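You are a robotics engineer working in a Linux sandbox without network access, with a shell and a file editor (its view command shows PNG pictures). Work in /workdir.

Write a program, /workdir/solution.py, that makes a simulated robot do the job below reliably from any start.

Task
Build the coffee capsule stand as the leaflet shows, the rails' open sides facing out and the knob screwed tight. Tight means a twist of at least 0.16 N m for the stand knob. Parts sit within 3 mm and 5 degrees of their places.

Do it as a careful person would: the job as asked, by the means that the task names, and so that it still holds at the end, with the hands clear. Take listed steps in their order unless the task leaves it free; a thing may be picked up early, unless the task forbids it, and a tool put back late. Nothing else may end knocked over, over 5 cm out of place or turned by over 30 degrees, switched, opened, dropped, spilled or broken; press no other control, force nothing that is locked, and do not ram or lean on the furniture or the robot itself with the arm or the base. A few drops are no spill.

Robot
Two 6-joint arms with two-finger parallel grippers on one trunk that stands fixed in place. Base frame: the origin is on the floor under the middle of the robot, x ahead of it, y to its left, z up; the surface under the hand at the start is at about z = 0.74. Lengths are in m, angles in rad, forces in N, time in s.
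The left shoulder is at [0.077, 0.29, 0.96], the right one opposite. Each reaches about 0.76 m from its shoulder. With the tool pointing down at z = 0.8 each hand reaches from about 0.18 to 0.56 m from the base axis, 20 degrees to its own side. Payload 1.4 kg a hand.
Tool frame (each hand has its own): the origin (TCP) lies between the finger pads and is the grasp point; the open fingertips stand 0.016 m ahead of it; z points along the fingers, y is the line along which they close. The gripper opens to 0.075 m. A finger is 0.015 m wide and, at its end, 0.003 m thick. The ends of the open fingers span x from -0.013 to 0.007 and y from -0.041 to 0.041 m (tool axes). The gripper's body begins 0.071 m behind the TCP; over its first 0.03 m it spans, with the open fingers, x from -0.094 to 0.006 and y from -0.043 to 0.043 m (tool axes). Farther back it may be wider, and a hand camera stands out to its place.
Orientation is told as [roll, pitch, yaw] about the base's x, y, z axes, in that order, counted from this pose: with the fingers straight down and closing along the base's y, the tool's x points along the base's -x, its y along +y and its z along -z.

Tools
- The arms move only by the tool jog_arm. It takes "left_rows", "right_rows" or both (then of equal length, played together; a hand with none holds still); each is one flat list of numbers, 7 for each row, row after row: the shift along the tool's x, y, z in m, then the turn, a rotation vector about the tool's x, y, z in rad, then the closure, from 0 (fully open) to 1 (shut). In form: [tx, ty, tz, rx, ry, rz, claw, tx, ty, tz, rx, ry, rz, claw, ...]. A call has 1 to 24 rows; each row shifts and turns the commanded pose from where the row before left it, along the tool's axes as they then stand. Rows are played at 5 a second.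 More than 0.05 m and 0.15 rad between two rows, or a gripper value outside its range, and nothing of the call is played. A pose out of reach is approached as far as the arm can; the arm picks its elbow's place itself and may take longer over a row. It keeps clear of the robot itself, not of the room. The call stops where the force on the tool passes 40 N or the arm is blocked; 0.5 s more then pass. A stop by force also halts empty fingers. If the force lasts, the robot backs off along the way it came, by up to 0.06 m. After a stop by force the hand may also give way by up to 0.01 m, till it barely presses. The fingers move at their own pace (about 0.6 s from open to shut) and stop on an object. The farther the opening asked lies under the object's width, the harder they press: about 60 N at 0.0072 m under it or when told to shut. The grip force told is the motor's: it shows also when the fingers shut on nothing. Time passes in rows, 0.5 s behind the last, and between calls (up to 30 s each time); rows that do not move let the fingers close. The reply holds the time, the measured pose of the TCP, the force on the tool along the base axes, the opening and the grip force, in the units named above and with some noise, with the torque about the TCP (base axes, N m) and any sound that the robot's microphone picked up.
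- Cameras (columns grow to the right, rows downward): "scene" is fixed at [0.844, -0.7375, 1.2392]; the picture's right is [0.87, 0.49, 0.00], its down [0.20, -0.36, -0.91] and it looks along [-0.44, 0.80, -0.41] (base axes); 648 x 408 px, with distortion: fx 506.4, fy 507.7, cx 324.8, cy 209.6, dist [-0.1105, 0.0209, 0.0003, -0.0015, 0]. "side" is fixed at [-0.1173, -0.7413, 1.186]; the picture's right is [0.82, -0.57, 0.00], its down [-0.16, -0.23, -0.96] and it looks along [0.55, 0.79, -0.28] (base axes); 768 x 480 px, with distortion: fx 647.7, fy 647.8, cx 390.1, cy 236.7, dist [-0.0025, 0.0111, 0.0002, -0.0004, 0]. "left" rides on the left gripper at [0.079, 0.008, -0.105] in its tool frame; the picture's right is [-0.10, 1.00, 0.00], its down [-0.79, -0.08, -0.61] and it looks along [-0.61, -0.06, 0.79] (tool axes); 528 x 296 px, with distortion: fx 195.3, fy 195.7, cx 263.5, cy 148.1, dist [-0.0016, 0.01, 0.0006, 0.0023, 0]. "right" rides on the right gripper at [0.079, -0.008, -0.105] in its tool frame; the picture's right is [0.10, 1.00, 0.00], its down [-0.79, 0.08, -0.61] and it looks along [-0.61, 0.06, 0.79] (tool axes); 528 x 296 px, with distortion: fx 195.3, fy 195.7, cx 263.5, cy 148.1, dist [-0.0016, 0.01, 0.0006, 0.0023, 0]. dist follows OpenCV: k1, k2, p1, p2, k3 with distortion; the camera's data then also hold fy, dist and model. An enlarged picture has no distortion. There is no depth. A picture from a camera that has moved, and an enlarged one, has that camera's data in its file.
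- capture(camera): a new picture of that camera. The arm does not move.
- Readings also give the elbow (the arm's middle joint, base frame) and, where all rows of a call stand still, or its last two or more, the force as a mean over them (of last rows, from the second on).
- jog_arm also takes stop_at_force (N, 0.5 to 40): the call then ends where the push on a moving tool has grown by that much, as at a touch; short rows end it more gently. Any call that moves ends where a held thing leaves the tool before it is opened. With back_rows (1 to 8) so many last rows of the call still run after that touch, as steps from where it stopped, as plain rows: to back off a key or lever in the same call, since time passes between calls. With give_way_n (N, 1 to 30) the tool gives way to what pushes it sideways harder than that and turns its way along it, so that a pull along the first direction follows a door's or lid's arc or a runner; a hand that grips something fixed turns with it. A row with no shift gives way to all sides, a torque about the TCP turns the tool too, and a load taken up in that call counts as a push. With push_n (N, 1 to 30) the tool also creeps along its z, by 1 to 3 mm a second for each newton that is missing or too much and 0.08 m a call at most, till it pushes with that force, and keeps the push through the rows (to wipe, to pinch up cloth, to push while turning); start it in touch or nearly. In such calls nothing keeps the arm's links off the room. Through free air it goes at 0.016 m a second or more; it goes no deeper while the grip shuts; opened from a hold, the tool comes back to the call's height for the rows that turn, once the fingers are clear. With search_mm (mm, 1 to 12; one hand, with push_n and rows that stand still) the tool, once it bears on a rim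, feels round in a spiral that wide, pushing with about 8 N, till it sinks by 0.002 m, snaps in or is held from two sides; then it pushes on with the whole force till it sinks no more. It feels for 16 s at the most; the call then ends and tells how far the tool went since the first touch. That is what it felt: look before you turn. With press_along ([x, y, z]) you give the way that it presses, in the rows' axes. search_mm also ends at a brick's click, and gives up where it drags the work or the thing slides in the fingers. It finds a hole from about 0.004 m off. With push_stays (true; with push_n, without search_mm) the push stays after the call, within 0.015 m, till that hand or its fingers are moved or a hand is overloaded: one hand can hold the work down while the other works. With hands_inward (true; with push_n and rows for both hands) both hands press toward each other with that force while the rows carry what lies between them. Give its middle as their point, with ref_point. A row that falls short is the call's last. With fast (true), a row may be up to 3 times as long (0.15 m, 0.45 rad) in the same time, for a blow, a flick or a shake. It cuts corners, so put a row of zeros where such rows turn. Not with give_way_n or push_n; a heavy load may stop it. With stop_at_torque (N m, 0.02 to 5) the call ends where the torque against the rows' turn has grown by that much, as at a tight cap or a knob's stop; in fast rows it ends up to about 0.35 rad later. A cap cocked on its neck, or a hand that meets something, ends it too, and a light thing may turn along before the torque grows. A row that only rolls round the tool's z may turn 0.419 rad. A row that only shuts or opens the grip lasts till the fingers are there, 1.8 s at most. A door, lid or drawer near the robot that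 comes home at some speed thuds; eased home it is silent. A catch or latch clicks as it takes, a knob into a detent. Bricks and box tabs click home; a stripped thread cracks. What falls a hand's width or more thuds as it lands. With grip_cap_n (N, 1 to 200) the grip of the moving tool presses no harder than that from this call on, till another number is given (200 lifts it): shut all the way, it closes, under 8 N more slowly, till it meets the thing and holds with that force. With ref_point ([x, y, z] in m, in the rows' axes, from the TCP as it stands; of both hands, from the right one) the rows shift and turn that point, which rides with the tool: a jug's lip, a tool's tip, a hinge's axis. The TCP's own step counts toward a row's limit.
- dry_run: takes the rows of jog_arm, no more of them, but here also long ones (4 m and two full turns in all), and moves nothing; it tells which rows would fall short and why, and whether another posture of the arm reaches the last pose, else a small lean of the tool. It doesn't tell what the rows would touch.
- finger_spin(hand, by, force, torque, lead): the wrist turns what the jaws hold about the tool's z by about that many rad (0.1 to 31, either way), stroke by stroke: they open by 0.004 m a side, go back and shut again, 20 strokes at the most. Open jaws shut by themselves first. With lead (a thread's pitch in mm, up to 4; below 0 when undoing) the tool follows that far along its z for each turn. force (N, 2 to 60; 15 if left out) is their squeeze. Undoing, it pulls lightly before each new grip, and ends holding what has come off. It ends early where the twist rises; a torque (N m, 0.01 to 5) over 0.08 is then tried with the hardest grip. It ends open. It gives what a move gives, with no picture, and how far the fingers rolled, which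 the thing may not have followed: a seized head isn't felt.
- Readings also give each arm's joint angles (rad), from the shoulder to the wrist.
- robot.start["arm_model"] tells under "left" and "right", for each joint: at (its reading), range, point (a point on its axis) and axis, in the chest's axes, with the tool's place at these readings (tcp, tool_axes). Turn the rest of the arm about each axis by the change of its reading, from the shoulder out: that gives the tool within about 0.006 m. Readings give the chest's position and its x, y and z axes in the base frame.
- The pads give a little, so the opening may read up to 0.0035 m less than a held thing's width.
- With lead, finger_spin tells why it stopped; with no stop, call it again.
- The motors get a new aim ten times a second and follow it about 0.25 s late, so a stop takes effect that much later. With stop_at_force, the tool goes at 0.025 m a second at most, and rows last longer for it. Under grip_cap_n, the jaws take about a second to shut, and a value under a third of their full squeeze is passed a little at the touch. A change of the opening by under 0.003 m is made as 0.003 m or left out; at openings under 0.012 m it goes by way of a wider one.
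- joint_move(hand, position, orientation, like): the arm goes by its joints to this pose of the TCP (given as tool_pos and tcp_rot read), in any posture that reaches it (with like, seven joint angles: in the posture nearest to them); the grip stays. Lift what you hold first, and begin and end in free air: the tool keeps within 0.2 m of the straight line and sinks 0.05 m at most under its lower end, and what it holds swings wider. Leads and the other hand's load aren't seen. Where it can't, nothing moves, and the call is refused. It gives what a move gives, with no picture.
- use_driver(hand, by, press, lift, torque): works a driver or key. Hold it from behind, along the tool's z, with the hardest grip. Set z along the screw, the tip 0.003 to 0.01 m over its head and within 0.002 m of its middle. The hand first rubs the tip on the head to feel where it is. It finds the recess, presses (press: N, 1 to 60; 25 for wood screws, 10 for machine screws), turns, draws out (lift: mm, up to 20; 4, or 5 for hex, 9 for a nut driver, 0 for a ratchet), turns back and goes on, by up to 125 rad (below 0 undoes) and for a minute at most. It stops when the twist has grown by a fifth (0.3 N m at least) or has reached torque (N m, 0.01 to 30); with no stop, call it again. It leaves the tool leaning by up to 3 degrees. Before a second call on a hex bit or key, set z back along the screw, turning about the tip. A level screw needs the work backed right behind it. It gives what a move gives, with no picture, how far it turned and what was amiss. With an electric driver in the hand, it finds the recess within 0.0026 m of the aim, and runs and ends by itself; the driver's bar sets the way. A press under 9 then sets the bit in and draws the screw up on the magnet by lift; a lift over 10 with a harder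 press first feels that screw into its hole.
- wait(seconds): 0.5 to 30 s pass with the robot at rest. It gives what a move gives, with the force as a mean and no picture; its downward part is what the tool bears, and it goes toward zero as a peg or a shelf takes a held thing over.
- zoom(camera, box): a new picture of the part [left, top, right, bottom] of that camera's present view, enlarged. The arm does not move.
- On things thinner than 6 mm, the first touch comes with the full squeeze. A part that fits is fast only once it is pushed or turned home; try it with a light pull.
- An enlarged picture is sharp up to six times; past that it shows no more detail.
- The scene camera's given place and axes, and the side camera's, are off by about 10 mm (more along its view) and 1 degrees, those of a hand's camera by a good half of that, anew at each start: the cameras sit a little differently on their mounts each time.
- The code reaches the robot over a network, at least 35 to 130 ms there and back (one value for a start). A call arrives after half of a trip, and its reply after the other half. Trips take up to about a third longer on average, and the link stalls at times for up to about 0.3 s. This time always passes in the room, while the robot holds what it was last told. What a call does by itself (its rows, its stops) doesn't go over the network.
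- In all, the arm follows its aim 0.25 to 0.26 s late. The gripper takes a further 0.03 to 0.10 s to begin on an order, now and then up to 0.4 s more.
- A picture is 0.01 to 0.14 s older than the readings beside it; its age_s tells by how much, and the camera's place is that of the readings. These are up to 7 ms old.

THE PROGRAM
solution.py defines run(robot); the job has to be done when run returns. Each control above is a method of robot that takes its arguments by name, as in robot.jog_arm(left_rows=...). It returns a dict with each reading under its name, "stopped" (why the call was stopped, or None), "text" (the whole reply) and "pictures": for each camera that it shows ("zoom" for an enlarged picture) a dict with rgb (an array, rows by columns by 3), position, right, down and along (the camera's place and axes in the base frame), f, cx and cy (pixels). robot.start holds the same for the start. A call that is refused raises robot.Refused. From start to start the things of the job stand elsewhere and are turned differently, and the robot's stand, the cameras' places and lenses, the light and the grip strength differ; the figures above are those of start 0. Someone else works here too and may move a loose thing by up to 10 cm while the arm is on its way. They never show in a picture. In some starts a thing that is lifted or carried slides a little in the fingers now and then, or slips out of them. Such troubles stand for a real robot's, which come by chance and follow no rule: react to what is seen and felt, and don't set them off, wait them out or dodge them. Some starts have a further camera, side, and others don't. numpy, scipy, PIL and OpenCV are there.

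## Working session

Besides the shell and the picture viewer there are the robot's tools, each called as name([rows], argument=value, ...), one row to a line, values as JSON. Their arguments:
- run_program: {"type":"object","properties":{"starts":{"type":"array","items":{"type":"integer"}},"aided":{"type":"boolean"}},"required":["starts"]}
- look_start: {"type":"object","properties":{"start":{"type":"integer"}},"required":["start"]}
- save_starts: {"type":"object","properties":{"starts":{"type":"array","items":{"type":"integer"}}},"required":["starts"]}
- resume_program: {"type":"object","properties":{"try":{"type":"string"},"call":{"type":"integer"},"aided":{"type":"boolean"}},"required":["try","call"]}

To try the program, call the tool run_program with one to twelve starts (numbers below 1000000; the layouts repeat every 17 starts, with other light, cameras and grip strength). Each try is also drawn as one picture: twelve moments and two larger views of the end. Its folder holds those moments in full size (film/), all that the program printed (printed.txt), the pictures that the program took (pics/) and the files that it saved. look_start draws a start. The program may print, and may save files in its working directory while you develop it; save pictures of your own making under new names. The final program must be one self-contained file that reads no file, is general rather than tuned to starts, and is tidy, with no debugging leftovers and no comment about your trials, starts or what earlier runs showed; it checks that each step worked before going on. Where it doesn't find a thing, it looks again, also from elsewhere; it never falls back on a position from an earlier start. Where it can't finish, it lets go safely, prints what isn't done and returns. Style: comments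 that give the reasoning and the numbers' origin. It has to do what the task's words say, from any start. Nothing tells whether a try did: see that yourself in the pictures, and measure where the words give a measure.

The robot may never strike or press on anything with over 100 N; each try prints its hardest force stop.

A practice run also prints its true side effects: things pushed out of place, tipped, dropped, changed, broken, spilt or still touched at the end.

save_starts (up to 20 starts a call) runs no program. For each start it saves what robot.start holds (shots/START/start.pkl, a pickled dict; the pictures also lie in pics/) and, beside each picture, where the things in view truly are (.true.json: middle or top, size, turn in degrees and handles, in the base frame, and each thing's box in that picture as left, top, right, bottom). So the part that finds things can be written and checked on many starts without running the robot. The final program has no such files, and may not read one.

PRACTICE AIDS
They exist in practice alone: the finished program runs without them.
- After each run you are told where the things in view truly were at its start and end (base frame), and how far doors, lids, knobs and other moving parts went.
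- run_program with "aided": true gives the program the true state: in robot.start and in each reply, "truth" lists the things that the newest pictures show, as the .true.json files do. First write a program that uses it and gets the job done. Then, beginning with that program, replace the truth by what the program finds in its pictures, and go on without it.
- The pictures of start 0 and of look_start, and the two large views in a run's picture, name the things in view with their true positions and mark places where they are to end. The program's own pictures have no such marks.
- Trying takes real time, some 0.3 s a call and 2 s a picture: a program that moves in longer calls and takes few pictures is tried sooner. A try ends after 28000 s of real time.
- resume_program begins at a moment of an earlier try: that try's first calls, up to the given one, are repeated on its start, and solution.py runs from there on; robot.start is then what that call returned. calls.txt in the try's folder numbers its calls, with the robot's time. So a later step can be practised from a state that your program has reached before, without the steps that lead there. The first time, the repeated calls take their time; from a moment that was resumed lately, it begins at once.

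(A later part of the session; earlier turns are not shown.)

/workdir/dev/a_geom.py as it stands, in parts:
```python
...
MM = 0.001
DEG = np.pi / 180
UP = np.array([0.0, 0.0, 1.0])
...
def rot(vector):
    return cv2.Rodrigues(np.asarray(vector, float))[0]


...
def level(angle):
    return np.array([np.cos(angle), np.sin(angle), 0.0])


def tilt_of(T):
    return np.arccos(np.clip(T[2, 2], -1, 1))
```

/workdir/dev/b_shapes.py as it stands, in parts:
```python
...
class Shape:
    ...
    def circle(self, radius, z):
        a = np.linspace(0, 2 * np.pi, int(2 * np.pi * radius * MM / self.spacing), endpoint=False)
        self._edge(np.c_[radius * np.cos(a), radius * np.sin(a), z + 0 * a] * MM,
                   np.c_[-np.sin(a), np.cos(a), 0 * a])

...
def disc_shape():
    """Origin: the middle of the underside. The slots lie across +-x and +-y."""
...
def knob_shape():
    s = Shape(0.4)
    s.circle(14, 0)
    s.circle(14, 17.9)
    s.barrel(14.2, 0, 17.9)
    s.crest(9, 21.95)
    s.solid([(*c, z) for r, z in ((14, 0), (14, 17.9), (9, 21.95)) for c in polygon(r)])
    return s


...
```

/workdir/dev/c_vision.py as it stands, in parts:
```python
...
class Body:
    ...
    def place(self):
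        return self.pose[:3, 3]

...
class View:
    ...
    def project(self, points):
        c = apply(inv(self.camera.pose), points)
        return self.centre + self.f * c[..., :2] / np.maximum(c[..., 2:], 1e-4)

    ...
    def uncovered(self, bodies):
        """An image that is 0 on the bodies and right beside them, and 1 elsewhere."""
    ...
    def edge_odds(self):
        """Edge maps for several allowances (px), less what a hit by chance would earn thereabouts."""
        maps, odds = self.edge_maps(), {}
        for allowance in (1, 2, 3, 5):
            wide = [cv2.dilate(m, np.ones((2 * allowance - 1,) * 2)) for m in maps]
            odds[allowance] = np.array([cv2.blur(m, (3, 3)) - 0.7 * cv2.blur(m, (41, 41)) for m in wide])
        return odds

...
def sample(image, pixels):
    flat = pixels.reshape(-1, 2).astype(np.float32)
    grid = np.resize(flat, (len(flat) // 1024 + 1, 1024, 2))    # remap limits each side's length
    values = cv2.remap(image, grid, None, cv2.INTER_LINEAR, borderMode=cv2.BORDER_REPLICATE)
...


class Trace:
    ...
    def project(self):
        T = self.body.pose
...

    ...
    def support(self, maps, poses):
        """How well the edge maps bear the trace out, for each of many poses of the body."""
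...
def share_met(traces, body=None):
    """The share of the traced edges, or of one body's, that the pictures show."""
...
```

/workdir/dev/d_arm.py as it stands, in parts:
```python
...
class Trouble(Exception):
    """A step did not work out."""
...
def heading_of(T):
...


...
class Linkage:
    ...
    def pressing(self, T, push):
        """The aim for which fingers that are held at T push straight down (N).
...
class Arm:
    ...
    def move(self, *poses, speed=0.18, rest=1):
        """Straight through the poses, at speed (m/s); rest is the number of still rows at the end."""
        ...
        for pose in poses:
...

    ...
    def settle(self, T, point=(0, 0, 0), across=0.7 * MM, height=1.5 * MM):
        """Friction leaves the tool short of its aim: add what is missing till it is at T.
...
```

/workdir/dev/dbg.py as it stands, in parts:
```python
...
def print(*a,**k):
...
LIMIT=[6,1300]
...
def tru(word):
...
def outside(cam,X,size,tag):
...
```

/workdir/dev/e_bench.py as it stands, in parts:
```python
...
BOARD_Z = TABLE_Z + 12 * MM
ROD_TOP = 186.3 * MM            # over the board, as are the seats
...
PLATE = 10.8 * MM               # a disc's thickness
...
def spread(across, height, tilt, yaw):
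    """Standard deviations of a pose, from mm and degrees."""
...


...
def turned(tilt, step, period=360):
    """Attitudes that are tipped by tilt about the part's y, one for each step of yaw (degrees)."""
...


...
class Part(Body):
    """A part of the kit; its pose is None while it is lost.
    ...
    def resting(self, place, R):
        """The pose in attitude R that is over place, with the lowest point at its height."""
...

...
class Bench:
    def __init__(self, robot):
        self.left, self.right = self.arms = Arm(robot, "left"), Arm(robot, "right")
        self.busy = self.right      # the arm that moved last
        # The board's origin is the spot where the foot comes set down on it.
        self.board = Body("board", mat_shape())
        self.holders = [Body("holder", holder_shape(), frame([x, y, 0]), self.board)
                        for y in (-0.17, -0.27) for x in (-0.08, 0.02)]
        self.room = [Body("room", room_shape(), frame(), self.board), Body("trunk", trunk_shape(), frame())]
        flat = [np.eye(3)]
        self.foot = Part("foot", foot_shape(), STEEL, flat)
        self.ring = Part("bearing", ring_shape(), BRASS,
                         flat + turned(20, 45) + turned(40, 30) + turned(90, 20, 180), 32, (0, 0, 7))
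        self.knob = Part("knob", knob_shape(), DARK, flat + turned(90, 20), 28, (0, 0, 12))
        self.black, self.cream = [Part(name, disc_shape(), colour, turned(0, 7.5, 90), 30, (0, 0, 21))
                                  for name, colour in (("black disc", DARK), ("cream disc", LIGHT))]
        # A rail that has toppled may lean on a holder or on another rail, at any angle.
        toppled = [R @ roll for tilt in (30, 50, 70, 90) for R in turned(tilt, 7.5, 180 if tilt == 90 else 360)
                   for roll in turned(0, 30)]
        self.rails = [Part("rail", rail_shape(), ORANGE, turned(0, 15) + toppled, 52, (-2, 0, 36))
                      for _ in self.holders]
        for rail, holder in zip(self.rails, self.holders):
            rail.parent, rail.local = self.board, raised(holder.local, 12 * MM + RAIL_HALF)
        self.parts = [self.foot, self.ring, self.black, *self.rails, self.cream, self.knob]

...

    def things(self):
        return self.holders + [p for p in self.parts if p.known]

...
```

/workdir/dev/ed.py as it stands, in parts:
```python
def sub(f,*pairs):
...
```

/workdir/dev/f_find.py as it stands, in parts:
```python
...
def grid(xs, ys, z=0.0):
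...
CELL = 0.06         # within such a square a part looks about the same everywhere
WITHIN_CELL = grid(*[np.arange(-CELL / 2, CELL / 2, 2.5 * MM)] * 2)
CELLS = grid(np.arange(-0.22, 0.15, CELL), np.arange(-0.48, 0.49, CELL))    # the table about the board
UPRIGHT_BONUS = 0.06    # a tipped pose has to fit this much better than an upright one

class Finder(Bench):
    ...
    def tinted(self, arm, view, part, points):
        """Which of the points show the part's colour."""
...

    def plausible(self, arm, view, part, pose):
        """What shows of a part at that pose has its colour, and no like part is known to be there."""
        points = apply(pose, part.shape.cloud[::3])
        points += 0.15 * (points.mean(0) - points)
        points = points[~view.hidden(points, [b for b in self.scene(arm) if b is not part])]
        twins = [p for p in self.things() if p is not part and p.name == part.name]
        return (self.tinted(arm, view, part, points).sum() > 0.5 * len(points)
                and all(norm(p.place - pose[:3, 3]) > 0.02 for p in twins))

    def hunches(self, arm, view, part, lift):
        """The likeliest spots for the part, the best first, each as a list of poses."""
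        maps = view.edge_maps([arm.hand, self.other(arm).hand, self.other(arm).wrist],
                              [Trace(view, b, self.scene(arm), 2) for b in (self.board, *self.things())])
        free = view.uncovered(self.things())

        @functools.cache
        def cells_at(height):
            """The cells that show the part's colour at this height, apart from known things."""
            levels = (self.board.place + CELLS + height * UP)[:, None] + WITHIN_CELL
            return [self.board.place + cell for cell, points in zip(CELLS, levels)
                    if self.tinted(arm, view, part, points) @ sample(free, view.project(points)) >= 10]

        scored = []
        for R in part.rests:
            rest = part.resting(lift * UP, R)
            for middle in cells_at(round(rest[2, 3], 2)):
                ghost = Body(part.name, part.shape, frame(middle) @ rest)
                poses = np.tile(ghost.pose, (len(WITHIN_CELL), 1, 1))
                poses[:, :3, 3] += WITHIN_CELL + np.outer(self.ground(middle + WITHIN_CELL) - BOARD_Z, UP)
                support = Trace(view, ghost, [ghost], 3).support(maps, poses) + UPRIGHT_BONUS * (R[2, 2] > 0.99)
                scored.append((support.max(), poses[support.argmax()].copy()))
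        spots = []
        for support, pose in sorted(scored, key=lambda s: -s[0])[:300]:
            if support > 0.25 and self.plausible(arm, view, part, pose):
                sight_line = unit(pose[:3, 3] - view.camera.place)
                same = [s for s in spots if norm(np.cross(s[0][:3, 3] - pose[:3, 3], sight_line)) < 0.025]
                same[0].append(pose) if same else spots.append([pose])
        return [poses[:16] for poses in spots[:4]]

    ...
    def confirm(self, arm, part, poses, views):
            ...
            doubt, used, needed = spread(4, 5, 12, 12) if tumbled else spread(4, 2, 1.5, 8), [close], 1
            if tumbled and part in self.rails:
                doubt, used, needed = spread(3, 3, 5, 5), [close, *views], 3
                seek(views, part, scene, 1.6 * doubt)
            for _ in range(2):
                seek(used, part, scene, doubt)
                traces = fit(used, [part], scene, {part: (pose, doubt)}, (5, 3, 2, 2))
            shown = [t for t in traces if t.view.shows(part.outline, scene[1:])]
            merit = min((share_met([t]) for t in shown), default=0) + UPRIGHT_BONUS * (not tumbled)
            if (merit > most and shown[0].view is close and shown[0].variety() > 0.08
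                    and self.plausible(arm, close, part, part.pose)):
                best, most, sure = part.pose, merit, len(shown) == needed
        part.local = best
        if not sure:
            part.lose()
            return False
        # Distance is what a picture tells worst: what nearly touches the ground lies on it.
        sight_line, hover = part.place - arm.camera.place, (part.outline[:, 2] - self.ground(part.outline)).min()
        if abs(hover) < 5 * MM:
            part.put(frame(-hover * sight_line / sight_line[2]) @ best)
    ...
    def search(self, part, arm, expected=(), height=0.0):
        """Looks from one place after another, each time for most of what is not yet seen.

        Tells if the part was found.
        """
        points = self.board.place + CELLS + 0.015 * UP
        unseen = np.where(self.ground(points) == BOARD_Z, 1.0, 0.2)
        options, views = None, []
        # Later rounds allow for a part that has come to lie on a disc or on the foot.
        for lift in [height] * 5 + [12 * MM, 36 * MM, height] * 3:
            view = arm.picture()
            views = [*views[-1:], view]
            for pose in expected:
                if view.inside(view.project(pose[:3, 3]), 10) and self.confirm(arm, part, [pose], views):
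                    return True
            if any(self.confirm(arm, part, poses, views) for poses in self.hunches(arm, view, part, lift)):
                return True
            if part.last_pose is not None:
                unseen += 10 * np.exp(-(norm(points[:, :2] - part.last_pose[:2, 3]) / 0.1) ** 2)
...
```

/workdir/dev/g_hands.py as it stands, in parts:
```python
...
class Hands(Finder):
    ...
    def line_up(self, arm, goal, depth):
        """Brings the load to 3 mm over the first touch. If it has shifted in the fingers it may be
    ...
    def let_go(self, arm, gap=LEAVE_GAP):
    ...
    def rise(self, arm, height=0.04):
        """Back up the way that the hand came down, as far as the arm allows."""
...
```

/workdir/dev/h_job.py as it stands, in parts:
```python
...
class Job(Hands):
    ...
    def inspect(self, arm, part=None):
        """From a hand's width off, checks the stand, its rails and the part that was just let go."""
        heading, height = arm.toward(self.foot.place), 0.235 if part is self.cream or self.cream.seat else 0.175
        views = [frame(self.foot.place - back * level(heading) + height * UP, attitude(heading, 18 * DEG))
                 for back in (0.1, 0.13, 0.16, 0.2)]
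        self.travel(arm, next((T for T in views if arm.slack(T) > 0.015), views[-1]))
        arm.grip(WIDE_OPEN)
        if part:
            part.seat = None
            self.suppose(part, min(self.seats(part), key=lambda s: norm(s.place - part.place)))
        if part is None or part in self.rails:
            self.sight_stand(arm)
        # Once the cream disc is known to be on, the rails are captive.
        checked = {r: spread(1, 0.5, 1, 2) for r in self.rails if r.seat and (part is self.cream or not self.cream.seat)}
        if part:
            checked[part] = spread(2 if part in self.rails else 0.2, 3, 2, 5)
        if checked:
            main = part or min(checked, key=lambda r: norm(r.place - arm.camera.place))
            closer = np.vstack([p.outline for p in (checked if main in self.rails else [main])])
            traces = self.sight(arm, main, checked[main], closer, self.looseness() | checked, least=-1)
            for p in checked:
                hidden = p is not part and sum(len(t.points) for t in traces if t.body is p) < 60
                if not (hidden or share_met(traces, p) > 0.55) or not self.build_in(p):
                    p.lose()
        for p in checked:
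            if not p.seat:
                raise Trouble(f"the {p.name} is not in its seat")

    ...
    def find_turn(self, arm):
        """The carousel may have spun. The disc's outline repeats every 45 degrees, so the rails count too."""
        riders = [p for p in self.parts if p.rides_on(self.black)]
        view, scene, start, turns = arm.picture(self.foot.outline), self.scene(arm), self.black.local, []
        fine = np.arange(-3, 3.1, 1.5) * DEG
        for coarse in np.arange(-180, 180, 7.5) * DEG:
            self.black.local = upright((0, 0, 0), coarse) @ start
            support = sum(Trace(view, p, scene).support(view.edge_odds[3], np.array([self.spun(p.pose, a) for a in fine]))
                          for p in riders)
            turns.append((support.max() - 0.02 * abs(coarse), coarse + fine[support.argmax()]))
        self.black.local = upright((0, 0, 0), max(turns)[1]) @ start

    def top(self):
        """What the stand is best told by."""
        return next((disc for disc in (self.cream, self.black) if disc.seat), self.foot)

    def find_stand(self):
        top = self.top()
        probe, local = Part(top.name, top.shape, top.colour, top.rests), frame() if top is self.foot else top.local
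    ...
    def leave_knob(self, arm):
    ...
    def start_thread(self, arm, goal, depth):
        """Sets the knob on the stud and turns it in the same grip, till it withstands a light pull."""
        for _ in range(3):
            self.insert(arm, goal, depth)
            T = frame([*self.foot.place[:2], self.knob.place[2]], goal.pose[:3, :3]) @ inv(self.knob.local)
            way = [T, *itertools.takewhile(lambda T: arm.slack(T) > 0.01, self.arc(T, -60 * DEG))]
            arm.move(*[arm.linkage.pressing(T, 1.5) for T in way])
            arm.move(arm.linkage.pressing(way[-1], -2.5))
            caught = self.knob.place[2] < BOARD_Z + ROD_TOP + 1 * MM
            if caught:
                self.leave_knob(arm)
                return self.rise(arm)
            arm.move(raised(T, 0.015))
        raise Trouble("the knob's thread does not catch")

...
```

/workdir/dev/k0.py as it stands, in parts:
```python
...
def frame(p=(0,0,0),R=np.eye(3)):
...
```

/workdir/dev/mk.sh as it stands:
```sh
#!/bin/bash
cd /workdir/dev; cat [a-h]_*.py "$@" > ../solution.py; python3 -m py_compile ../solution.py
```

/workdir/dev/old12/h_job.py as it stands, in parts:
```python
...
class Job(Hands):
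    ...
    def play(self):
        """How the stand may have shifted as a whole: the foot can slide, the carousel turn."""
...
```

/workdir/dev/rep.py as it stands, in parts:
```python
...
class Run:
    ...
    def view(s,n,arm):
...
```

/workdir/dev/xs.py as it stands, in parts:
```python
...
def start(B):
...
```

```bash
cd /workdir; for r in runs/030_*; do echo == $r; sed -n '/plan knob/,$p' $r/log.txt | grep -v "look" | sed 's/  */ /g' | cut -c1-170; done
```

```text
== runs/030_start115
[42] plan knob left lean 40 z 12 from -46 to seat -15 
[53] grasp l lead [ 0. 0.8 -1.5] gap 26.6 off [ 0.1 0.3 0.8 0.2 -0.1 -0.1] 
[70] lower 5.3 l lead [ 0.5 1.1 -7.9] gap 26.6 
sag [1.4 1.1 6.5]
[73] turn 0 down est 183.1 true [([0.51, 0.1, 0.946], 0)] foot [[0.51, 0.1, 0.845]] lead [-5.3 3. -6.8]
[75] turn 0 2.5 est 185.4 true [([0.51, 0.1, 0.948], 0)] foot [[0.51, 0.1, 0.845]] lead [ 8.4 -1.9 15.2]
[77] turn 0 4 est 205.0 true [([0.521, 0.095, 0.968], 4)] foot [[0.51, 0.1, 0.845]] lead [ 2.9 -0.3 5.6]
[79] turn 0 5.5 est 215.0 true [([0.528, 0.093, 0.978], 6)] foot [[0.51, 0.1, 0.845]] lead [1.2 0.3 5.7]
[94] lower 3.0 l lead [ -0.6 -0.7 -15.3] gap 26.6 
sag [ 0.2 -0.8 -3.1]
[97] turn 20 down est 183.1 true [([0.51, 0.1, 0.946], 0)] foot [[0.51, 0.1, 0.845]] lead [-6. 1.3 -9.2]
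[99] turn 20 2.5 est 184.6 true [([0.51, 0.1, 0.946], 0)] foot [[0.51, 0.1, 0.845]] lead [ 7.3 -5.9 14. ]
[101] turn 20 4 est 184.5 true [([0.51, 0.1, 0.946], 0)] foot [[0.51, 0.1, 0.845]] lead [12.7 -6.7 23.9]
[103] turn 20 5.5 est 184.9 true [([0.51, 0.1, 0.946], 0)] foot [[0.51, 0.1, 0.845]] lead [17.5 -8.5 33.4]
CAUGHT
ABORT
cpu 26 wall 141
== runs/030_start119
[38] plan knob left lean 40 z 12 from -69 to seat -38 
[49] grasp l lead [ 0.6 0. -1.6] gap 26.7 off [-0.8 -0.4 -0.1 0.1 0.1 -0.2] 
[65] lower 5.4 l lead [ -0.9 -2.3 -12.3] gap 26.7 
sag [ 0.2 -1.9 -1.2]
[68] turn 0 down est 183.0 true [([0.46, 0.0, 0.946], 0)] foot [[0.46, 0.0, 0.845]] lead [-4.5 2.9 -7.5]
[70] turn 0 2.5 est 191.7 true [([0.464, -0.003, 0.954], 1)] foot [[0.46, 0.0, 0.845]] lead [ 2.9 -2.2 10. ]
[72] turn 0 4 est 204.6 true [([0.47, -0.007, 0.967], 4)] foot [[0.46, 0.0, 0.845]] lead [ 3. -1.3 7.1]
[74] turn 0 5.5 est 215.7 true [([0.475, -0.011, 0.978], 6)] foot [[0.46, 0.0, 0.845]] lead [ 0.7 -1.9 6.3]
[91] lower 3.5 l lead [ 0.6 -1.4 -8.9] gap 26.7 
sag [ 0.5 -0.5 2.5]
[94] turn 20 down est 182.7 true [([0.46, 0.0, 0.946], 0)] foot [[0.46, 0.0, 0.845]] lead [-4. 3.5 -9. ]
[96] turn 20 2.5 est 184.1 true [([0.46, 0.0, 0.946], 0)] foot [[0.46, 0.0, 0.845]] lead [ 6.1 -5.7 15.7]
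[98] turn 20 4 est 184.5 true [([0.46, 0.0, 0.946], 0)] foot [[0.46, 0.0, 0.845]] lead [10.4 -8. 25.4]
[100] turn 20 5.5 est 185.5 true [([0.46, 0.0, 0.946], 0)] foot [[0.46, 0.0, 0.845]] lead [ 11.9 -12.3 34.9]
CAUGHT
ABORT
cpu 27 wall 128
== runs/030_start120
[38] plan knob left lean 30 z 12 from -70 to seat -45 
[49] grasp l lead [ 1.8 1.2 -1.9] gap 26.7 off [-0.8 -0.9 0.7 -0.1 0.1 -0.1] (4s)
[68] lower 3.2 l lead [ 0.5 1.3 -8.7] gap 26.9 
sag [0. 0.4 6.2]
[71] turn 0 down est 183.0 true [([0.41, -0.05, 0.946], 0)] foot [[0.41, -0.05, 0.845]] lead [-3. 3.7 -7.8]
[73] turn 0 2.5 est 183.8 true [([0.41, -0.05, 0.946], 0)] foot [[0.41, -0.05, 0.845]] lead [ 5.1 -4.9 12.9]
[75] turn 0 4 est 197.4 true [([0.417, -0.057, 0.96], 3)] foot [[0.41, -0.05, 0.845]] lead [ 2.1 -1.3 7.5]
[77] turn 0 5.5 est 209.0 true [([0.421, -0.062, 0.971], 5)] foot [[0.41, -0.05, 0.845]] lead [ 0.7 -0.4 4.3]
[89] lower 6.4 l lead [ 0.2 2.2 -10.2] gap 26.7 
[92] lower 3.2 l lead [ 1.3 -0.3 -9.2] gap 26.9 
sag [1.8 0. 2.7]
[95] turn 20 down est 182.9 true [([0.41, -0.05, 0.946], 0)] foot [[0.41, -0.05, 0.845]] lead [-2.7 3.6 -7.7]
[97] turn 20 2.5 est 183.6 true [([0.41, -0.05, 0.946], 0)] foot [[0.41, -0.05, 0.845]] lead [ 4.3 -5.7 13. ]
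[99] turn 20 4 est 184.0 true [([0.41, -0.05, 0.946], 0)] foot [[0.41, -0.05, 0.845]] lead [ 7.1 -8.7 20.9]
[101] turn 20 5.5 est 184.4 true [([0.41, -0.05, 0.946], 0)] foot [[0.41, -0.05, 0.845]] lead [ 9.4 -11.4 29. ]
CAUGHT
ABORT
cpu 28 wall 174
== runs/030_start53
[45] plan knob right lean 45 z 12 from 17 to seat 21 
[55] grasp r lead [-1.2 0.1 -1.3] gap 26.8 off [ 0.1 -1.1 0.6 0. -0. 0. ] (2s)
[73] lower 5.4 r lead [ -0.4 0.8 -10.1] gap 26.8 
sag [0.6 2.5 5.4]
[76] turn 0 down est 185.9 true [([0.51, 0.001, 0.949], 3)] foot [[0.51, 0.0, 0.845]] lead [ -5. -4.1 -10.8]
[78] turn 0 2.5 est 193.8 true [([0.516, 0.005, 0.956], 5)] foot [[0.51, 0.0, 0.845]] lead [ 1.8 1.6 11.7]
[80] turn 0 4 est 209.9 true [([0.522, 0.008, 0.972], 7)] foot [[0.51, 0.0, 0.845]] lead [0.3 0.6 7.7]
[82] turn 0 5.5 est 223.5 true [([0.527, 0.012, 0.986], 10)] foot [[0.51, 0.0, 0.845]] lead [-0. 0.8 6.6]
[96] lower 5.9 r lead [ -0.1 0.4 -12.8] gap 26.8 
[98] lower 3.5 r lead [ -6. -3.3 -11.1] gap 26.8 
sag [1. 0.8 1.8]
[101] turn 20 down est 183.0 true [([0.51, 0.0, 0.946], 0)] foot [[0.51, 0.0, 0.845]] lead [ -3.4 -2.2 -10. ]
[103] turn 20 2.5 est 184.7 true [([0.51, 0.0, 0.946], 0)] foot [[0.51, 0.0, 0.845]] lead [ 8.3 4.1 16.3]
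[105] turn 20 4 est 184.8 true [([0.51, 0.0, 0.946], 0)] foot [[0.51, 0.0, 0.845]] lead [11.8 6.2 27.1]
[107] turn 20 5.5 est 185.3 true [([0.51, 0.0, 0.946], 0)] foot [[0.51, 0.0, 0.845]] lead [15.4 8.5 37.7]
CAUGHT
ABORT
cpu 31 wall 180
```

```bash
cd /workdir; for r in runs/0{12,13,17,22,26,27,29}_*; do [ -f $r/log.txt ] || continue; awk -v r=${r#runs/} '/\] plan /{p=$3} /TROUBLE/&&/left the tool|not in the fingers/{match($0,/row [0-9]+/); printf "%s %s %s %s ->",r,$1,p,substr($0,RSTART,RLENGTH); w=1; n=split($0,a," "); printf " %s",substr(a[n],1,45)} w&&/\] search /{sub(/.*search/,""); print; w=0} END{if(w)print " none"}' $r/log.txt; done | sed 's/  */ /g' | cut -c1-170
```

```text
012_start8 [241] black row 4 -> _play<move<travel<carry<set_down<put_aside<re none
013_start16 [58] bearing row 5 -> play<move<travel<carry<mount<advance<build bearing [ 489.6 -142.8 752.1] tilt 0.5 yaw 0 
013_start28 [169] rail row 5 -> play<move<travel<carry<mount<advance<build rail [422.7 71.7 756.1] tilt 90.0 yaw 17 (10s)
013_start9 [83] bearing row 4 -> play<move<rise<lift<carry<mount<advance<build bearing [650.5 71.6 748.8] tilt 33.4 yaw -0 (3s)
017_start34 [259] rail row 6 -> play<move<travel<carry<mount<advance<build rail [ 452. -212.7 766.9] tilt 80.4 yaw 8 (43s)
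027_start103 [156] rail row 5 -> play<move<travel<carry<mount<advance<build rail [324.8 -84.3 756.1] tilt 90.0 yaw 29 (46s)
027_start103 [576] cream row 5 -> play<move<travel<carry<mount<advance<build cream disc [492.1 150.1 752.1] tilt 0.1 yaw 70 (6s)
029_start113 [116] black row 4 -> play<move<travel<carry<mount<advance<build black disc [374.8 322.4 752.3] tilt 0.3 yaw 63 (4s)
029_start115 [55] bearing row 4 -> play<move<rise<lift<carry<mount<advance<build bearing [334.6 143.3 752. ] tilt 0.1 yaw 0 (4s)
029_start120 [321] cream row 6 -> play<move<travel<carry<mount<advance<build cream disc [484. 135.8 752.1] tilt 0.1 yaw 50 (8s)
029_start121 [249] rail row 6 -> play<move<travel<carry<mount<advance<build rail [ 495.1 -221.8 768.1] tilt 90.1 yaw -45 (125s)
029_start122 [429] cream row 6 -> play<move<travel<carry<mount<advance<build cream disc [518.4 165.2 752.1] tilt 0.1 yaw 32 (4s)
```

```bash
cd /workdir; for r in runs/0*; do [ -f $r/log.txt ] || continue; awk -v r=${r#runs/} '/DROP/{if(w)print " none"; sub(/.*DROP/,""); printf "%s %s =>",r,$0; w=1} w&&/\] search |NOT FOUND/{sub(/.*search/,""); print; w=0} END{if(w)print " none"}' $r/log.txt; done | sed 's/  */ /g' | grep -v rail | cut -c1-190
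```

```text
015_start17 lift bearing [-111.1 104.7 21. ] -> [([0.353, 0.103, 0.756], -151.0, 0)] => bearing [347.3 93.7 752. ] tilt 0.0 yaw 0 
015_start17 lift black disc [-132.7 349.3 22.9] -> [([0.322, 0.352, 0.764], 13.0, 11)] => black disc [321.8 340.3 752.4] tilt 10.2 yaw 13 (3s)
015_start17 travel 2 cream disc [ 39.9 169.6 134.4] -> [([0.495, 0.172, 0.764], 46.0, 0)] => cream disc [489.3 163.2 752. ] tilt 0.0 yaw 46 
015_start18 travel 3 bearing [-36.8 78. 168. ] -> [([0.362, 0.046, 0.756], 61.0, 0)] => bearing [353.9 37.2 752.1] tilt 0.3 yaw -0 
```

```bash
cd /workdir/dev; python3 - <<'EOF'
from ed import sub
sub('h_job.py',
'''            arm.move(arm.linkage.pressing(way[-1], -2.5))
            caught = self.knob.place[2] < BOARD_Z + ROD_TOP + 1 * MM
            if caught:
                self.leave_knob(arm)
''','''            # The joints' friction takes up to 2.5 N of the pull; the foot alone weighs more than all of it.
            arm.move(arm.linkage.pressing(way[-1], -4.5))
            caught = self.knob.place[2] < BOARD_Z + ROD_TOP + 3 * MM
            if caught:
                arm.move(way[-1])
                self.leave_knob(arm)
''',
'''    def top(self):
        """What the stand is best told by."""
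        return next((disc for disc in (self.cream, self.black) if disc.seat), self.foot)

''','',
'''        checked = {r: spread(1, 0.5, 1, 2) for r in self.rails if r.seat and (part is self.cream or not self.cream.seat)}
''','''        captive = self.cream.seat and part is not self.cream
        checked = {r: spread(1, 0.5, 1, 2) for r in self.rails if r.seat and not captive}
''',
'''        fine = np.arange(-3, 3.1, 1.5) * DEG
''','''        fine, odds = np.arange(-3, 3.1, 1.5) * DEG, view.edge_odds[3]
''',
'''support(view.edge_odds[3], np.array([self.spun''','''support(odds, np.array([self.spun''')
sub('e_bench.py',
'''    def things(self):
''','''    def top(self):
        """The stand's uppermost plate, which it is best told by."""
        return next((disc for disc in (self.cream, self.black) if disc.seat), self.foot)

    def things(self):
''',
'''DARK, flat + turned(90, 20), 28''','''DARK, flat + turned(90, 20) + turned(180, 360), 28''',
'''        self.black, self.cream = [Part(name, disc_shape(), colour, turned(0, 7.5, 90), 30, (0, 0, 21))
''','''        propped = [R @ yaw for R in flat + [rot(13 * DEG * level(k * np.pi / 3)) for k in range(6)]
                   for yaw in turned(0, 7.5, 90)]
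        self.black, self.cream = [Part(name, disc_shape(), colour, propped, 30, (0, 0, 21))
''')
sub('b_shapes.py','''    s.circle(14, 0)
    s.circle(14, 17.9)
''','''    for radius, z in ((3.2, 0), (14, 0), (14, 17.9)):
        s.circle(radius, z)
''')
sub('f_find.py',
'''        free = view.uncovered(self.things())

        @functools.cache
        def cells_at(height):
            """The cells that show the part's colour at this height, apart from known things."""
            levels = (self.board.place + CELLS + height * UP)[:, None] + WITHIN_CELL
            return [self.board.place + cell for cell, points in zip(CELLS, levels)
                    if self.tinted(arm, view, part, points) @ sample(free, view.project(points)) >= 10]

        scored = []
        for R in part.rests:
            rest = part.resting(lift * UP, R)
''','''        floors = [(self.board.place + CELLS + lift * UP, view.uncovered(self.things()))]
        if self.foot.known:
            floors.append((self.top().place + ON_PLATE, view.uncovered(self.twins(part))))

        @functools.cache
        def cells_at(height):
            """The cells that show the part's colour at this height, apart from known things."""
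            return [cell for cells, free in floors
                    for cell, points in zip(cells, cells[:, None] + height * UP + WITHIN_CELL)
                    if self.tinted(arm, view, part, points) @ sample(free, view.project(points)) >= 10]

        scored = []
        for R in part.rests:
            rest = part.resting(0, R)
''',
'''UPRIGHT_BONUS = 0.06 ''','''ON_PLATE = grid(*[(-CELL / 2, CELL / 2)] * 2, PLATE)
UPRIGHT_BONUS = 0.06 ''',
'''        twins = [p for p in self.things() if p is not part and p.name == part.name]
''','',
'''for p in twins))''','''for p in self.twins(part)))''',
'''    def plausible(self''','''    def twins(self, part):
        return [p for p in self.things() if p is not part and p.name == part.name]

    def plausible(self''',
'''            merit = min((share_met([t]) for t in shown), default=0) + UPRIGHT_BONUS * (not tumbled)
''','''            merit = min((share_met([t]) for t in shown), default=0) + UPRIGHT_BONUS * (not tumbled)
            if part is self.knob and tilt_of(part.pose) > 170 * DEG:
                merit += 2 * UPRIGHT_BONUS      # on its head it has an upright one's outline, and a hole too
''',
'''        # Later rounds allow for a part that has come to lie on a disc or on the foot.
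        for lift in [height] * 5 + [12 * MM, 36 * MM, height] * 3:
''','''        # Later rounds allow for a part that has come to lie on a loose disc or on a holder.
        for lift in [height] * 5 + [PLATE, height] * 5:
''')
EOF
cat > x6.py <<'EOF'

# ---- experiment: the knob is let fall from the stud ----
LIMIT[:]=20,1500
_st=Job.start_thread; FALLS=[]
def start_thread(s,arm,goal,depth):
    if len(FALLS)>=3: return _st(s,arm,goal,depth)
    rng=np.random.default_rng(int(abs(SPY.start['left_tool_pos'][0])*1e4)+len(FALLS)); FALLS.append(1)
    s.line_up(arm,goal,depth); a=heading_of(arm.pose)+rng.choice([0,np.pi])+rng.normal(0,.3)
    arm.settle(frame(rng.uniform(.005,.009)*level(a))@arm.pose); s.let_go(arm,30); arm.play([arm.aim]*5); s.rise(arm); outside('scene',s.foot.place+.08*UP,.45,'drop')
    print(f'[{SPY.n}] DROP knob',tru('knob'),tru('foot'))
    raise Trouble('dropped')
Job.start_thread=start_thread
EOF
./mk.sh dbg.py x6.py; cd ..; ./dryall | cut -c1-150; nproc
```

```text
0 ok 276 20s ack 3 play<move<rise<start_thread be:r35 bl:l40 ra:r40Dx4 upr upl cr:l40 kn:l35se
1 ok 275 15s ack 12  be:r35 bl:r40 ra:r25D ra:r40D ra:r30 ra:r40D upr upl cr:l40 kn:l40se
2 ok 278 18s ack 2 play<move<leave_knob<screw be:l35 bl:r45 ra:r40Dx3 ra:r45D upr upl cr:l45 kn:r40se
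3 ok 277 16s ack 21  be:r35 bl:r45 ra:r35D ra:r40Dx3 upr upl cr:l40 kn:r50se
4 ok 275 15s ack 19  be:r35 bl:r40 ra:r35D ra:r40Dx3 uprx2 cr:l45 kn:r40se
5 ok 293 19s ack 21  be- Gl-15 put25 be:r35 bl:l35 ra:r35D ra:r40Dx3 upr upl cr:l40 kn:r40se
6 ok 275 17s ack 23  be:r35 bl:r40 ra:r35D ra:r40Dx3 uprx2 cr:l45 kn:r40se
7 ok 278 16s ack 4 play<move<rise<start_thread be:l35 bl:l40 ra:r35D ra:r40Dx3 upr upl cr:l40 kn:r40se
8 ok 278 14s ack 4 play<move<rise<start_thread be:r35 bl:l45 ra:r40Dx4 upr upl cr:l50 kn:r40se
9 ok 292 22s ack 21  be- Gl-15 put25 be:r35 bl:l40 ra:r40Dx4 upr upl cr:l40 kn:r40se
10 ok 278 16s ack -6 play<move<leave_knob<start_thread be:r35 bl:l35 ra:r25D ra:r40D ra:r30 ra:r40D upr upl cr:l35 kn:r45se
11 ok 275 19s ack 8  be:l35 bl:l35 ra:l40D ra:r50Dx3 uplx2 cr:l40 kn:l40se
12 ok 276 16s ack 3 play<move<rise<start_thread be:l35 bl:l35 ra:r35D ra:r40Dx3 upr upl cr:l40 kn:l35se
13 ok 276 19s ack 20  be:l35 bl:l35 ra:l40D ra:r50Dx3 uplx2 cr:l40 kn:l40se
14 ok 276 18s ack 12  be:r35 bl:r40 ra:r35D ra:r40Dx3 upr upl cr:l45 kn:r35se
15 ok 276 16s ack 19  be:l35 bl:l35 ra:r35D ra:r40Dx3 upr upl cr:l40 kn:l45se
16 ok 289 19s ack 20  be- Gr5 put0 be:r35 bl:r40 ra:r40Dx4 upr upl cr:r40 kn:r40se
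2
```

run_program(starts=[120,53,115,61], aided=true)

```text
start 120: the program ran to its end; ended at 1887 s after 1501 calls; force stops 0; side effects: cs knob is still touched; picture: runs/031_start120/film.png
truly, at the start (base frame, m): thrust bearing middle [0.355, 0.085, 0.756], turned 68.0 degrees; black stand disc middle [0.241, 0.007, 0.764], turned -177.0 degrees; capsule rail middle [0.428, -0.22, 0.821], turned -90.0 degrees; capsule rail middle [0.428, -0.32, 0.821], turned -90.0 degrees; capsule rail middle [0.328, -0.22, 0.821], turned -90.0 degrees; capsule rail middle [0.328, -0.32, 0.821], turned -90.0 degrees; cream stand disc middle [0.519, 0.2, 0.764], turned 68.0 degrees; stand knob middle [0.277, -0.123, 0.763], turned -122.0 degrees; letter box door of flat 8 middle [0.242, -0.646, 1.007], turned to 0.0 degrees (shut 0.0, open 88.0); letter flap of flat 8 middle [0.242, -0.646, 1.04], turned to -0.0 degrees (shut 0.0, open 80.0); letter box lock of flat 8 middle [0.142, -0.66, 0.99], turned to 0.0 degrees (shut 0.0, open 90.0); letter box door of flat 6 middle [0.242, -0.646, 1.132], turned to 0.0 degrees (shut 0.0, open 88.0); letter box lock of flat 7 middle [0.412, -0.66, 0.99], turned to 0.0 degrees (shut 0.0, open 90.0); letter box lock of flat 6 middle [0.142, -0.66, 1.115], turned to 0.0 degrees (shut 0.0, open 90.0); letter flap of flat 6 middle [0.242, -0.646, 1.165], turned to -0.0 degrees (shut 0.0, open 80.0); letter box lock of flat 5 middle [0.412, -0.66, 1.115], turned to 0.0 degrees (shut 0.0, open 90.0)
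truly, at the end (base frame, m): thrust bearing middle [0.411, -0.051, 0.772], turned 39.0 degrees; black stand disc middle [0.411, -0.05, 0.789], turned -99.0 degrees; capsule rail middle [0.418, -0.009, 0.845], turned 170.0 degrees; capsule rail middle [0.404, -0.091, 0.845], turned -9.0 degrees; capsule rail middle [0.452, -0.057, 0.845], turned 80.0 degrees; capsule rail middle [0.37, -0.043, 0.845], turned -101.0 degrees; cream stand disc middle [0.411, -0.051, 0.915], turned 81.0 degrees; stand knob middle [0.26, -0.112, 0.764], turned -136.0 degrees; green work board middle [0.38, -0.05, 0.752], turned -90.0 degrees; capsule stand foot middle [0.411, -0.051, 0.845], turned -90.0 degrees; letter box door of flat 8 middle [0.242, -0.646, 1.007], turned to 0.0 degrees (shut 0.0, open 88.0); letter flap of flat 8 middle [0.242, -0.646, 1.04], turned to -0.0 degrees (shut 0.0, open 80.0); letter box lock of flat 7 middle [0.412, -0.66, 0.99], turned to 0.0 degrees (shut 0.0, open 90.0); letter box door of flat 6 middle [0.242, -0.646, 1.132], turned to 0.0 degrees (shut 0.0, open 88.0); letter flap of flat 6 middle [0.242, -0.646, 1.165], turned to -0.0 degrees (shut 0.0, open 80.0); letter box lock of flat 8 middle [0.142, -0.66, 0.99], turned to 0.0 degrees (shut 0.0, open 90.0)
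truly, parts that move: letter box door of flat 8 turns from 0 (shut) to 88 (open) degrees: 0 at the start, 0 to 0 on the way, 0 at the end; letter flap of flat 8 turns from 0 (shut) to 80 (open) degrees: -0 at the start, -0 to -0 on the way, -0 at the end; letter box lock of flat 8 turns from 0 (shut) to 90 (open) degrees: 0 at the start, 0 to 0 on the way, 0 at the end; letter box door of flat 6 turns from 0 (shut) to 88 (open) degrees: 0 at the start, 0 to 0 on the way, 0 at the end; letter box lock of flat 7 turns from 0 (shut) to 90 (open) degrees: 0 at the start, 0 to 0 on the way, 0 at the end; letter box lock of flat 6 turns from 0 (shut) to 90 (open) degrees: 0 at the start, 0 to 0 on the way, 0 at the end; letter flap of flat 6 turns from 0 (shut) to 80 (open) degrees: -0 at the start, -0 to -0 on the way, -0 at the end; letter box lock of flat 5 turns from 0 (shut) to 90 (open) degrees: 0 at the start, 0 to 0 on the way, 0 at the end

start 53: the program ran to its end; ended at 1461 s after 1155 calls; force stops 0; side effects: none; picture: runs/031_start53/film.png
truly, at the start (base frame, m): thrust bearing middle [0.34, -0.196, 0.756], turned 88.0 degrees; black stand disc middle [0.351, 0.08, 0.764], turned 125.0 degrees; capsule rail middle [0.528, -0.17, 0.821], turned -90.0 degrees; capsule rail middle [0.528, -0.27, 0.821], turned -90.0 degrees; capsule rail middle [0.428, -0.17, 0.821], turned -90.0 degrees; capsule rail middle [0.428, -0.27, 0.821], turned -90.0 degrees; cream stand disc middle [0.516, 0.296, 0.764], turned 145.0 degrees; stand knob middle [0.407, -0.069, 0.763], turned 50.0 degrees; green work board middle [0.48, 0.0, 0.752], turned -90.0 degrees; capsule stand foot middle [0.51, 0.0, 0.845], turned -90.0 degrees; letter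 box door of flat 8 middle [0.342, -0.596, 1.007], turned to 0.0 degrees (shut 0.0, open 88.0); letter flap of flat 8 middle [0.342, -0.596, 1.04], turned to -0.0 degrees (shut 0.0, open 80.0); letter box door of flat 6 middle [0.342, -0.596, 1.132], turned to 0.0 degrees (shut 0.0, open 88.0); letter box lock of flat 7 middle [0.512, -0.61, 0.99], turned to 0.0 degrees (shut 0.0, open 90.0)
truly, at the end (base frame, m): thrust bearing middle [0.511, 0.0, 0.772], turned 57.0 degrees; black stand disc middle [0.51, 0.0, 0.789], turned -12.0 degrees; capsule rail middle [0.52, 0.04, 0.845], turned 166.0 degrees; capsule rail middle [0.502, -0.041, 0.845], turned -12.0 degrees; capsule rail middle [0.551, -0.009, 0.845], turned 77.0 degrees; capsule rail middle [0.47, 0.009, 0.845], turned -104.0 degrees; cream stand disc middle [0.511, 0.0, 0.915], turned 78.0 degrees; stand knob middle [0.51, 0.0, 0.94], turned 136.0 degrees; letter box door of flat 8 middle [0.342, -0.596, 1.007], turned to 0.0 degrees (shut 0.0, open 88.0); letter flap of flat 8 middle [0.342, -0.596, 1.04], turned to -0.0 degrees (shut 0.0, open 80.0); letter box door of flat 6 middle [0.342, -0.596, 1.132], turned to 0.0 degrees (shut 0.0, open 88.0); letter box lock of flat 7 middle [0.512, -0.61, 0.99], turned to 0.0 degrees (shut 0.0, open 90.0); letter box lock of flat 5 middle [0.512, -0.61, 1.115], turned to 0.0 degrees (shut 0.0, open 90.0); letter box door of flat 7 middle [0.612, -0.596, 1.007], turned to 0.0 degrees (shut 0.0, open 88.0); letter flap of flat 7 middle [0.612, -0.596, 1.04], turned to -0.0 degrees (shut 0.0, open 80.0); letter box door of flat 5 middle [0.612, -0.596, 1.132], turned to 0.0 degrees (shut 0.0, open 88.0)
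truly, parts that move: letter box door of flat 8 turns from 0 (shut) to 88 (open) degrees: 0 at the start, 0 to 0 on the way, 0 at the end; letter flap of flat 8 turns from 0 (shut) to 80 (open) degrees: -0 at the start, -0 to -0 on the way, -0 at the end; letter box door of flat 6 turns from 0 (shut) to 88 (open) degrees: 0 at the start, 0 to 0 on the way, 0 at the end; letter box lock of flat 7 turns from 0 (shut) to 90 (open) degrees: 0 at the start, 0 to 0 on the way, 0 at the end; letter box lock of flat 5 turns from 0 (shut) to 90 (open) degrees: 0 at the start, 0 to 0 on the way, 0 at the end; letter box lock of flat 8 turns from 0 (shut) to 90 (open) degrees: 0 at the start, 0 to 0 on the way, 0 at the end; letter box lock of flat 6 turns from 0 (shut) to 90 (open) degrees: 0 at the start, 0 to 0 on the way, 0 at the end; letter box door of flat 7 turns from 0 (shut) to 88 (open) degrees: 0 at the start, 0 to 0 on the way, 0 at the end

start 115: the program ran to its end; ended at 1089 s after 556 calls; force stops 0; side effects: none; picture: runs/031_start115/film.png
truly, at the start (base frame, m): thrust bearing middle [0.337, 0.142, 0.756], turned -14.0 degrees; black stand disc middle [0.38, 0.319, 0.764], turned 106.0 degrees; capsule rail middle [0.528, -0.07, 0.821], turned -90.0 degrees; capsule rail middle [0.528, -0.17, 0.821], turned -90.0 degrees; capsule rail middle [0.428, -0.07, 0.821], turned -90.0 degrees; capsule rail middle [0.428, -0.17, 0.821], turned -90.0 degrees; cream stand disc middle [0.572, 0.271, 0.764], turned -37.0 degrees; stand knob middle [0.373, 0.065, 0.763], turned -55.0 degrees; green work board middle [0.48, 0.1, 0.752], turned -90.0 degrees; capsule stand foot middle [0.51, 0.1, 0.845], turned -90.0 degrees;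 letter box door of flat 8 middle [0.342, -0.496, 1.007], turned to 0.0 degrees (shut 0.0, open 88.0); letter flap of flat 8 middle [0.342, -0.496, 1.04], turned to -0.0 degrees (shut 0.0, open 80.0); letter box lock of flat 8 middle [0.242, -0.51, 0.99], turned to 0.0 degrees (shut 0.0, open 90.0); letter box door of flat 6 middle [0.342, -0.496, 1.132], turned to 0.0 degrees (shut 0.0, open 88.0); letter box lock of flat 6 middle [0.242, -0.51, 1.115], turned to 0.0 degrees (shut 0.0, open 90.0); letter flap of flat 6 middle [0.342, -0.496, 1.165], turned to -0.0 degrees (shut 0.0, open 80.0)
truly, at the end (base frame, m): thrust bearing middle [0.51, 0.1, 0.772], turned 12.0 degrees; black stand disc middle [0.51, 0.1, 0.789], turned -93.0 degrees; capsule rail middle [0.512, 0.142, 0.845], turned 176.0 degrees; capsule rail middle [0.508, 0.059, 0.845], turned -3.0 degrees; capsule rail middle [0.551, 0.098, 0.845], turned 86.0 degrees; capsule rail middle [0.468, 0.102, 0.845], turned -95.0 degrees; cream stand disc middle [0.51, 0.1, 0.915], turned -93.0 degrees; stand knob middle [0.435, 0.098, 0.766], turned -30.0 degrees; letter box door of flat 8 middle [0.342, -0.496, 1.007], turned to 0.0 degrees (shut 0.0, open 88.0); letter flap of flat 8 middle [0.342, -0.496, 1.04], turned to -0.0 degrees (shut 0.0, open 80.0); letter box lock of flat 8 middle [0.242, -0.51, 0.99], turned to 0.0 degrees (shut 0.0, open 90.0); capsule stand foot middle [0.51, 0.1, 0.845], turned -90.0 degrees; letter box door of flat 6 middle [0.342, -0.496, 1.132], turned to 0.0 degrees (shut 0.0, open 88.0); letter box lock of flat 6 middle [0.242, -0.51, 1.115], turned to 0.0 degrees (shut 0.0, open 90.0); green work board middle [0.48, 0.1, 0.752], turned -90.0 degrees; letter flap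 of flat 6 middle [0.342, -0.496, 1.165], turned to -0.0 degrees (shut 0.0, open 80.0)
truly, parts that move: letter box door of flat 8 turns from 0 (shut) to 88 (open) degrees: 0 at the start, 0 to 0 on the way, 0 at the end; letter flap of flat 8 turns from 0 (shut) to 80 (open) degrees: -0 at the start, -0 to -0 on the way, -0 at the end; letter box lock of flat 8 turns from 0 (shut) to 90 (open) degrees: 0 at the start, 0 to 0 on the way, 0 at the end; letter box door of flat 6 turns from 0 (shut) to 88 (open) degrees: 0 at the start, 0 to 0 on the way, 0 at the end; letter box lock of flat 6 turns from 0 (shut) to 90 (open) degrees: 0 at the start, 0 to 0 on the way, 0 at the end; letter flap of flat 6 turns from 0 (shut) to 80 (open) degrees: -0 at the start, -0 to -0 on the way, -0 at the end; letter box lock of flat 7 turns from 0 (shut) to 90 (open) degrees: 0 at the start, 0 to 0 on the way, 0 at the end; letter box door of flat 7 turns from 0 (shut) to 88 (open) degrees: 0 at the start, 0 to 0 on the way, 0 at the end

start 61: the program ran to its end; ended at 1143 s after 925 calls; force stops 0; side effects: none; picture: runs/031_start61/film.png
truly, at the start (base frame, m): thrust bearing middle [0.322, 0.198, 0.756], turned 167.0 degrees; black stand disc middle [0.267, 0.381, 0.764], turned -20.0 degrees; capsule rail middle [0.428, -0.12, 0.821], turned -90.0 degrees; capsule rail middle [0.428, -0.22, 0.821], turned -90.0 degrees; capsule rail middle [0.328, -0.12, 0.821], turned -90.0 degrees; capsule rail middle [0.328, -0.22, 0.821], turned -90.0 degrees; cream stand disc middle [0.466, 0.351, 0.764], turned -83.0 degrees; stand knob middle [0.304, 0.051, 0.763], turned 35.0 degrees; capsule stand foot middle [0.41, 0.05, 0.845], turned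 -90.0 degrees; green work board middle [0.38, 0.05, 0.752], turned -90.0 degrees; capsule stand leaflet middle [0.697, 0.108, 0.873], turned -100.0 degrees
truly, at the end (base frame, m): thrust bearing middle [0.41, 0.049, 0.772], turned 134.0 degrees; black stand disc middle [0.41, 0.049, 0.789], turned -9.0 degrees; capsule rail middle [0.417, 0.091, 0.845], turned 170.0 degrees; capsule rail middle [0.404, 0.008, 0.845], turned -9.0 degrees; capsule rail middle [0.451, 0.043, 0.845], turned 81.0 degrees; capsule rail middle [0.369, 0.056, 0.845], turned -100.0 degrees; cream stand disc middle [0.41, 0.049, 0.915], turned 171.0 degrees; stand knob middle [0.41, 0.05, 0.94], turned -73.0 degrees; letter box door of flat 8 middle [0.242, -0.546, 1.007], turned to 0.0 degrees (shut 0.0, open 88.0); letter box lock of flat 7 middle [0.412, -0.56, 0.99], turned to 0.0 degrees (shut 0.0, open 90.0); letter box door of flat 7 middle [0.512, -0.546, 1.007], turned to 0.0 degrees (shut 0.0, open 88.0); letter flap of flat 7 middle [0.512, -0.546, 1.04], turned to -0.0 degrees (shut 0.0, open 80.0); letter box door of flat 5 middle [0.512, -0.546, 1.132], turned to 0.0 degrees (shut 0.0, open 88.0)
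truly, parts that move: letter box door of flat 7 turns from 0 (shut) to 88 (open) degrees: 0 at the start, 0 to 0 on the way, 0 at the end; letter flap of flat 7 turns from 0 (shut) to 80 (open) degrees: -0 at the start, -0 to -0 on the way, -0 at the end; letter box door of flat 5 turns from 0 (shut) to 88 (open) degrees: 0 at the start, 0 to 0 on the way, 0 at the end; letter box door of flat 8 turns from 0 (shut) to 88 (open) degrees: 0 at the start, 0 to 0 on the way, 0 at the end; letter flap of flat 8 turns from 0 (shut) to 80 (open) degrees: -0 at the start, -0 to -0 on the way, -0 at the end; letter box door of flat 6 turns from 0 (shut) to 88 (open) degrees: 0 at the start, 0 to 0 on the way, 0 at the end; letter box lock of flat 8 turns from 0 (shut) to 90 (open) degrees: 0 at the start, 0 to 0 on the way, 0 at the end; letter box lock of flat 7 turns from 0 (shut) to 90 (open) degrees: 0 at the start, 0 to 0 on the way, 0 at the end
```

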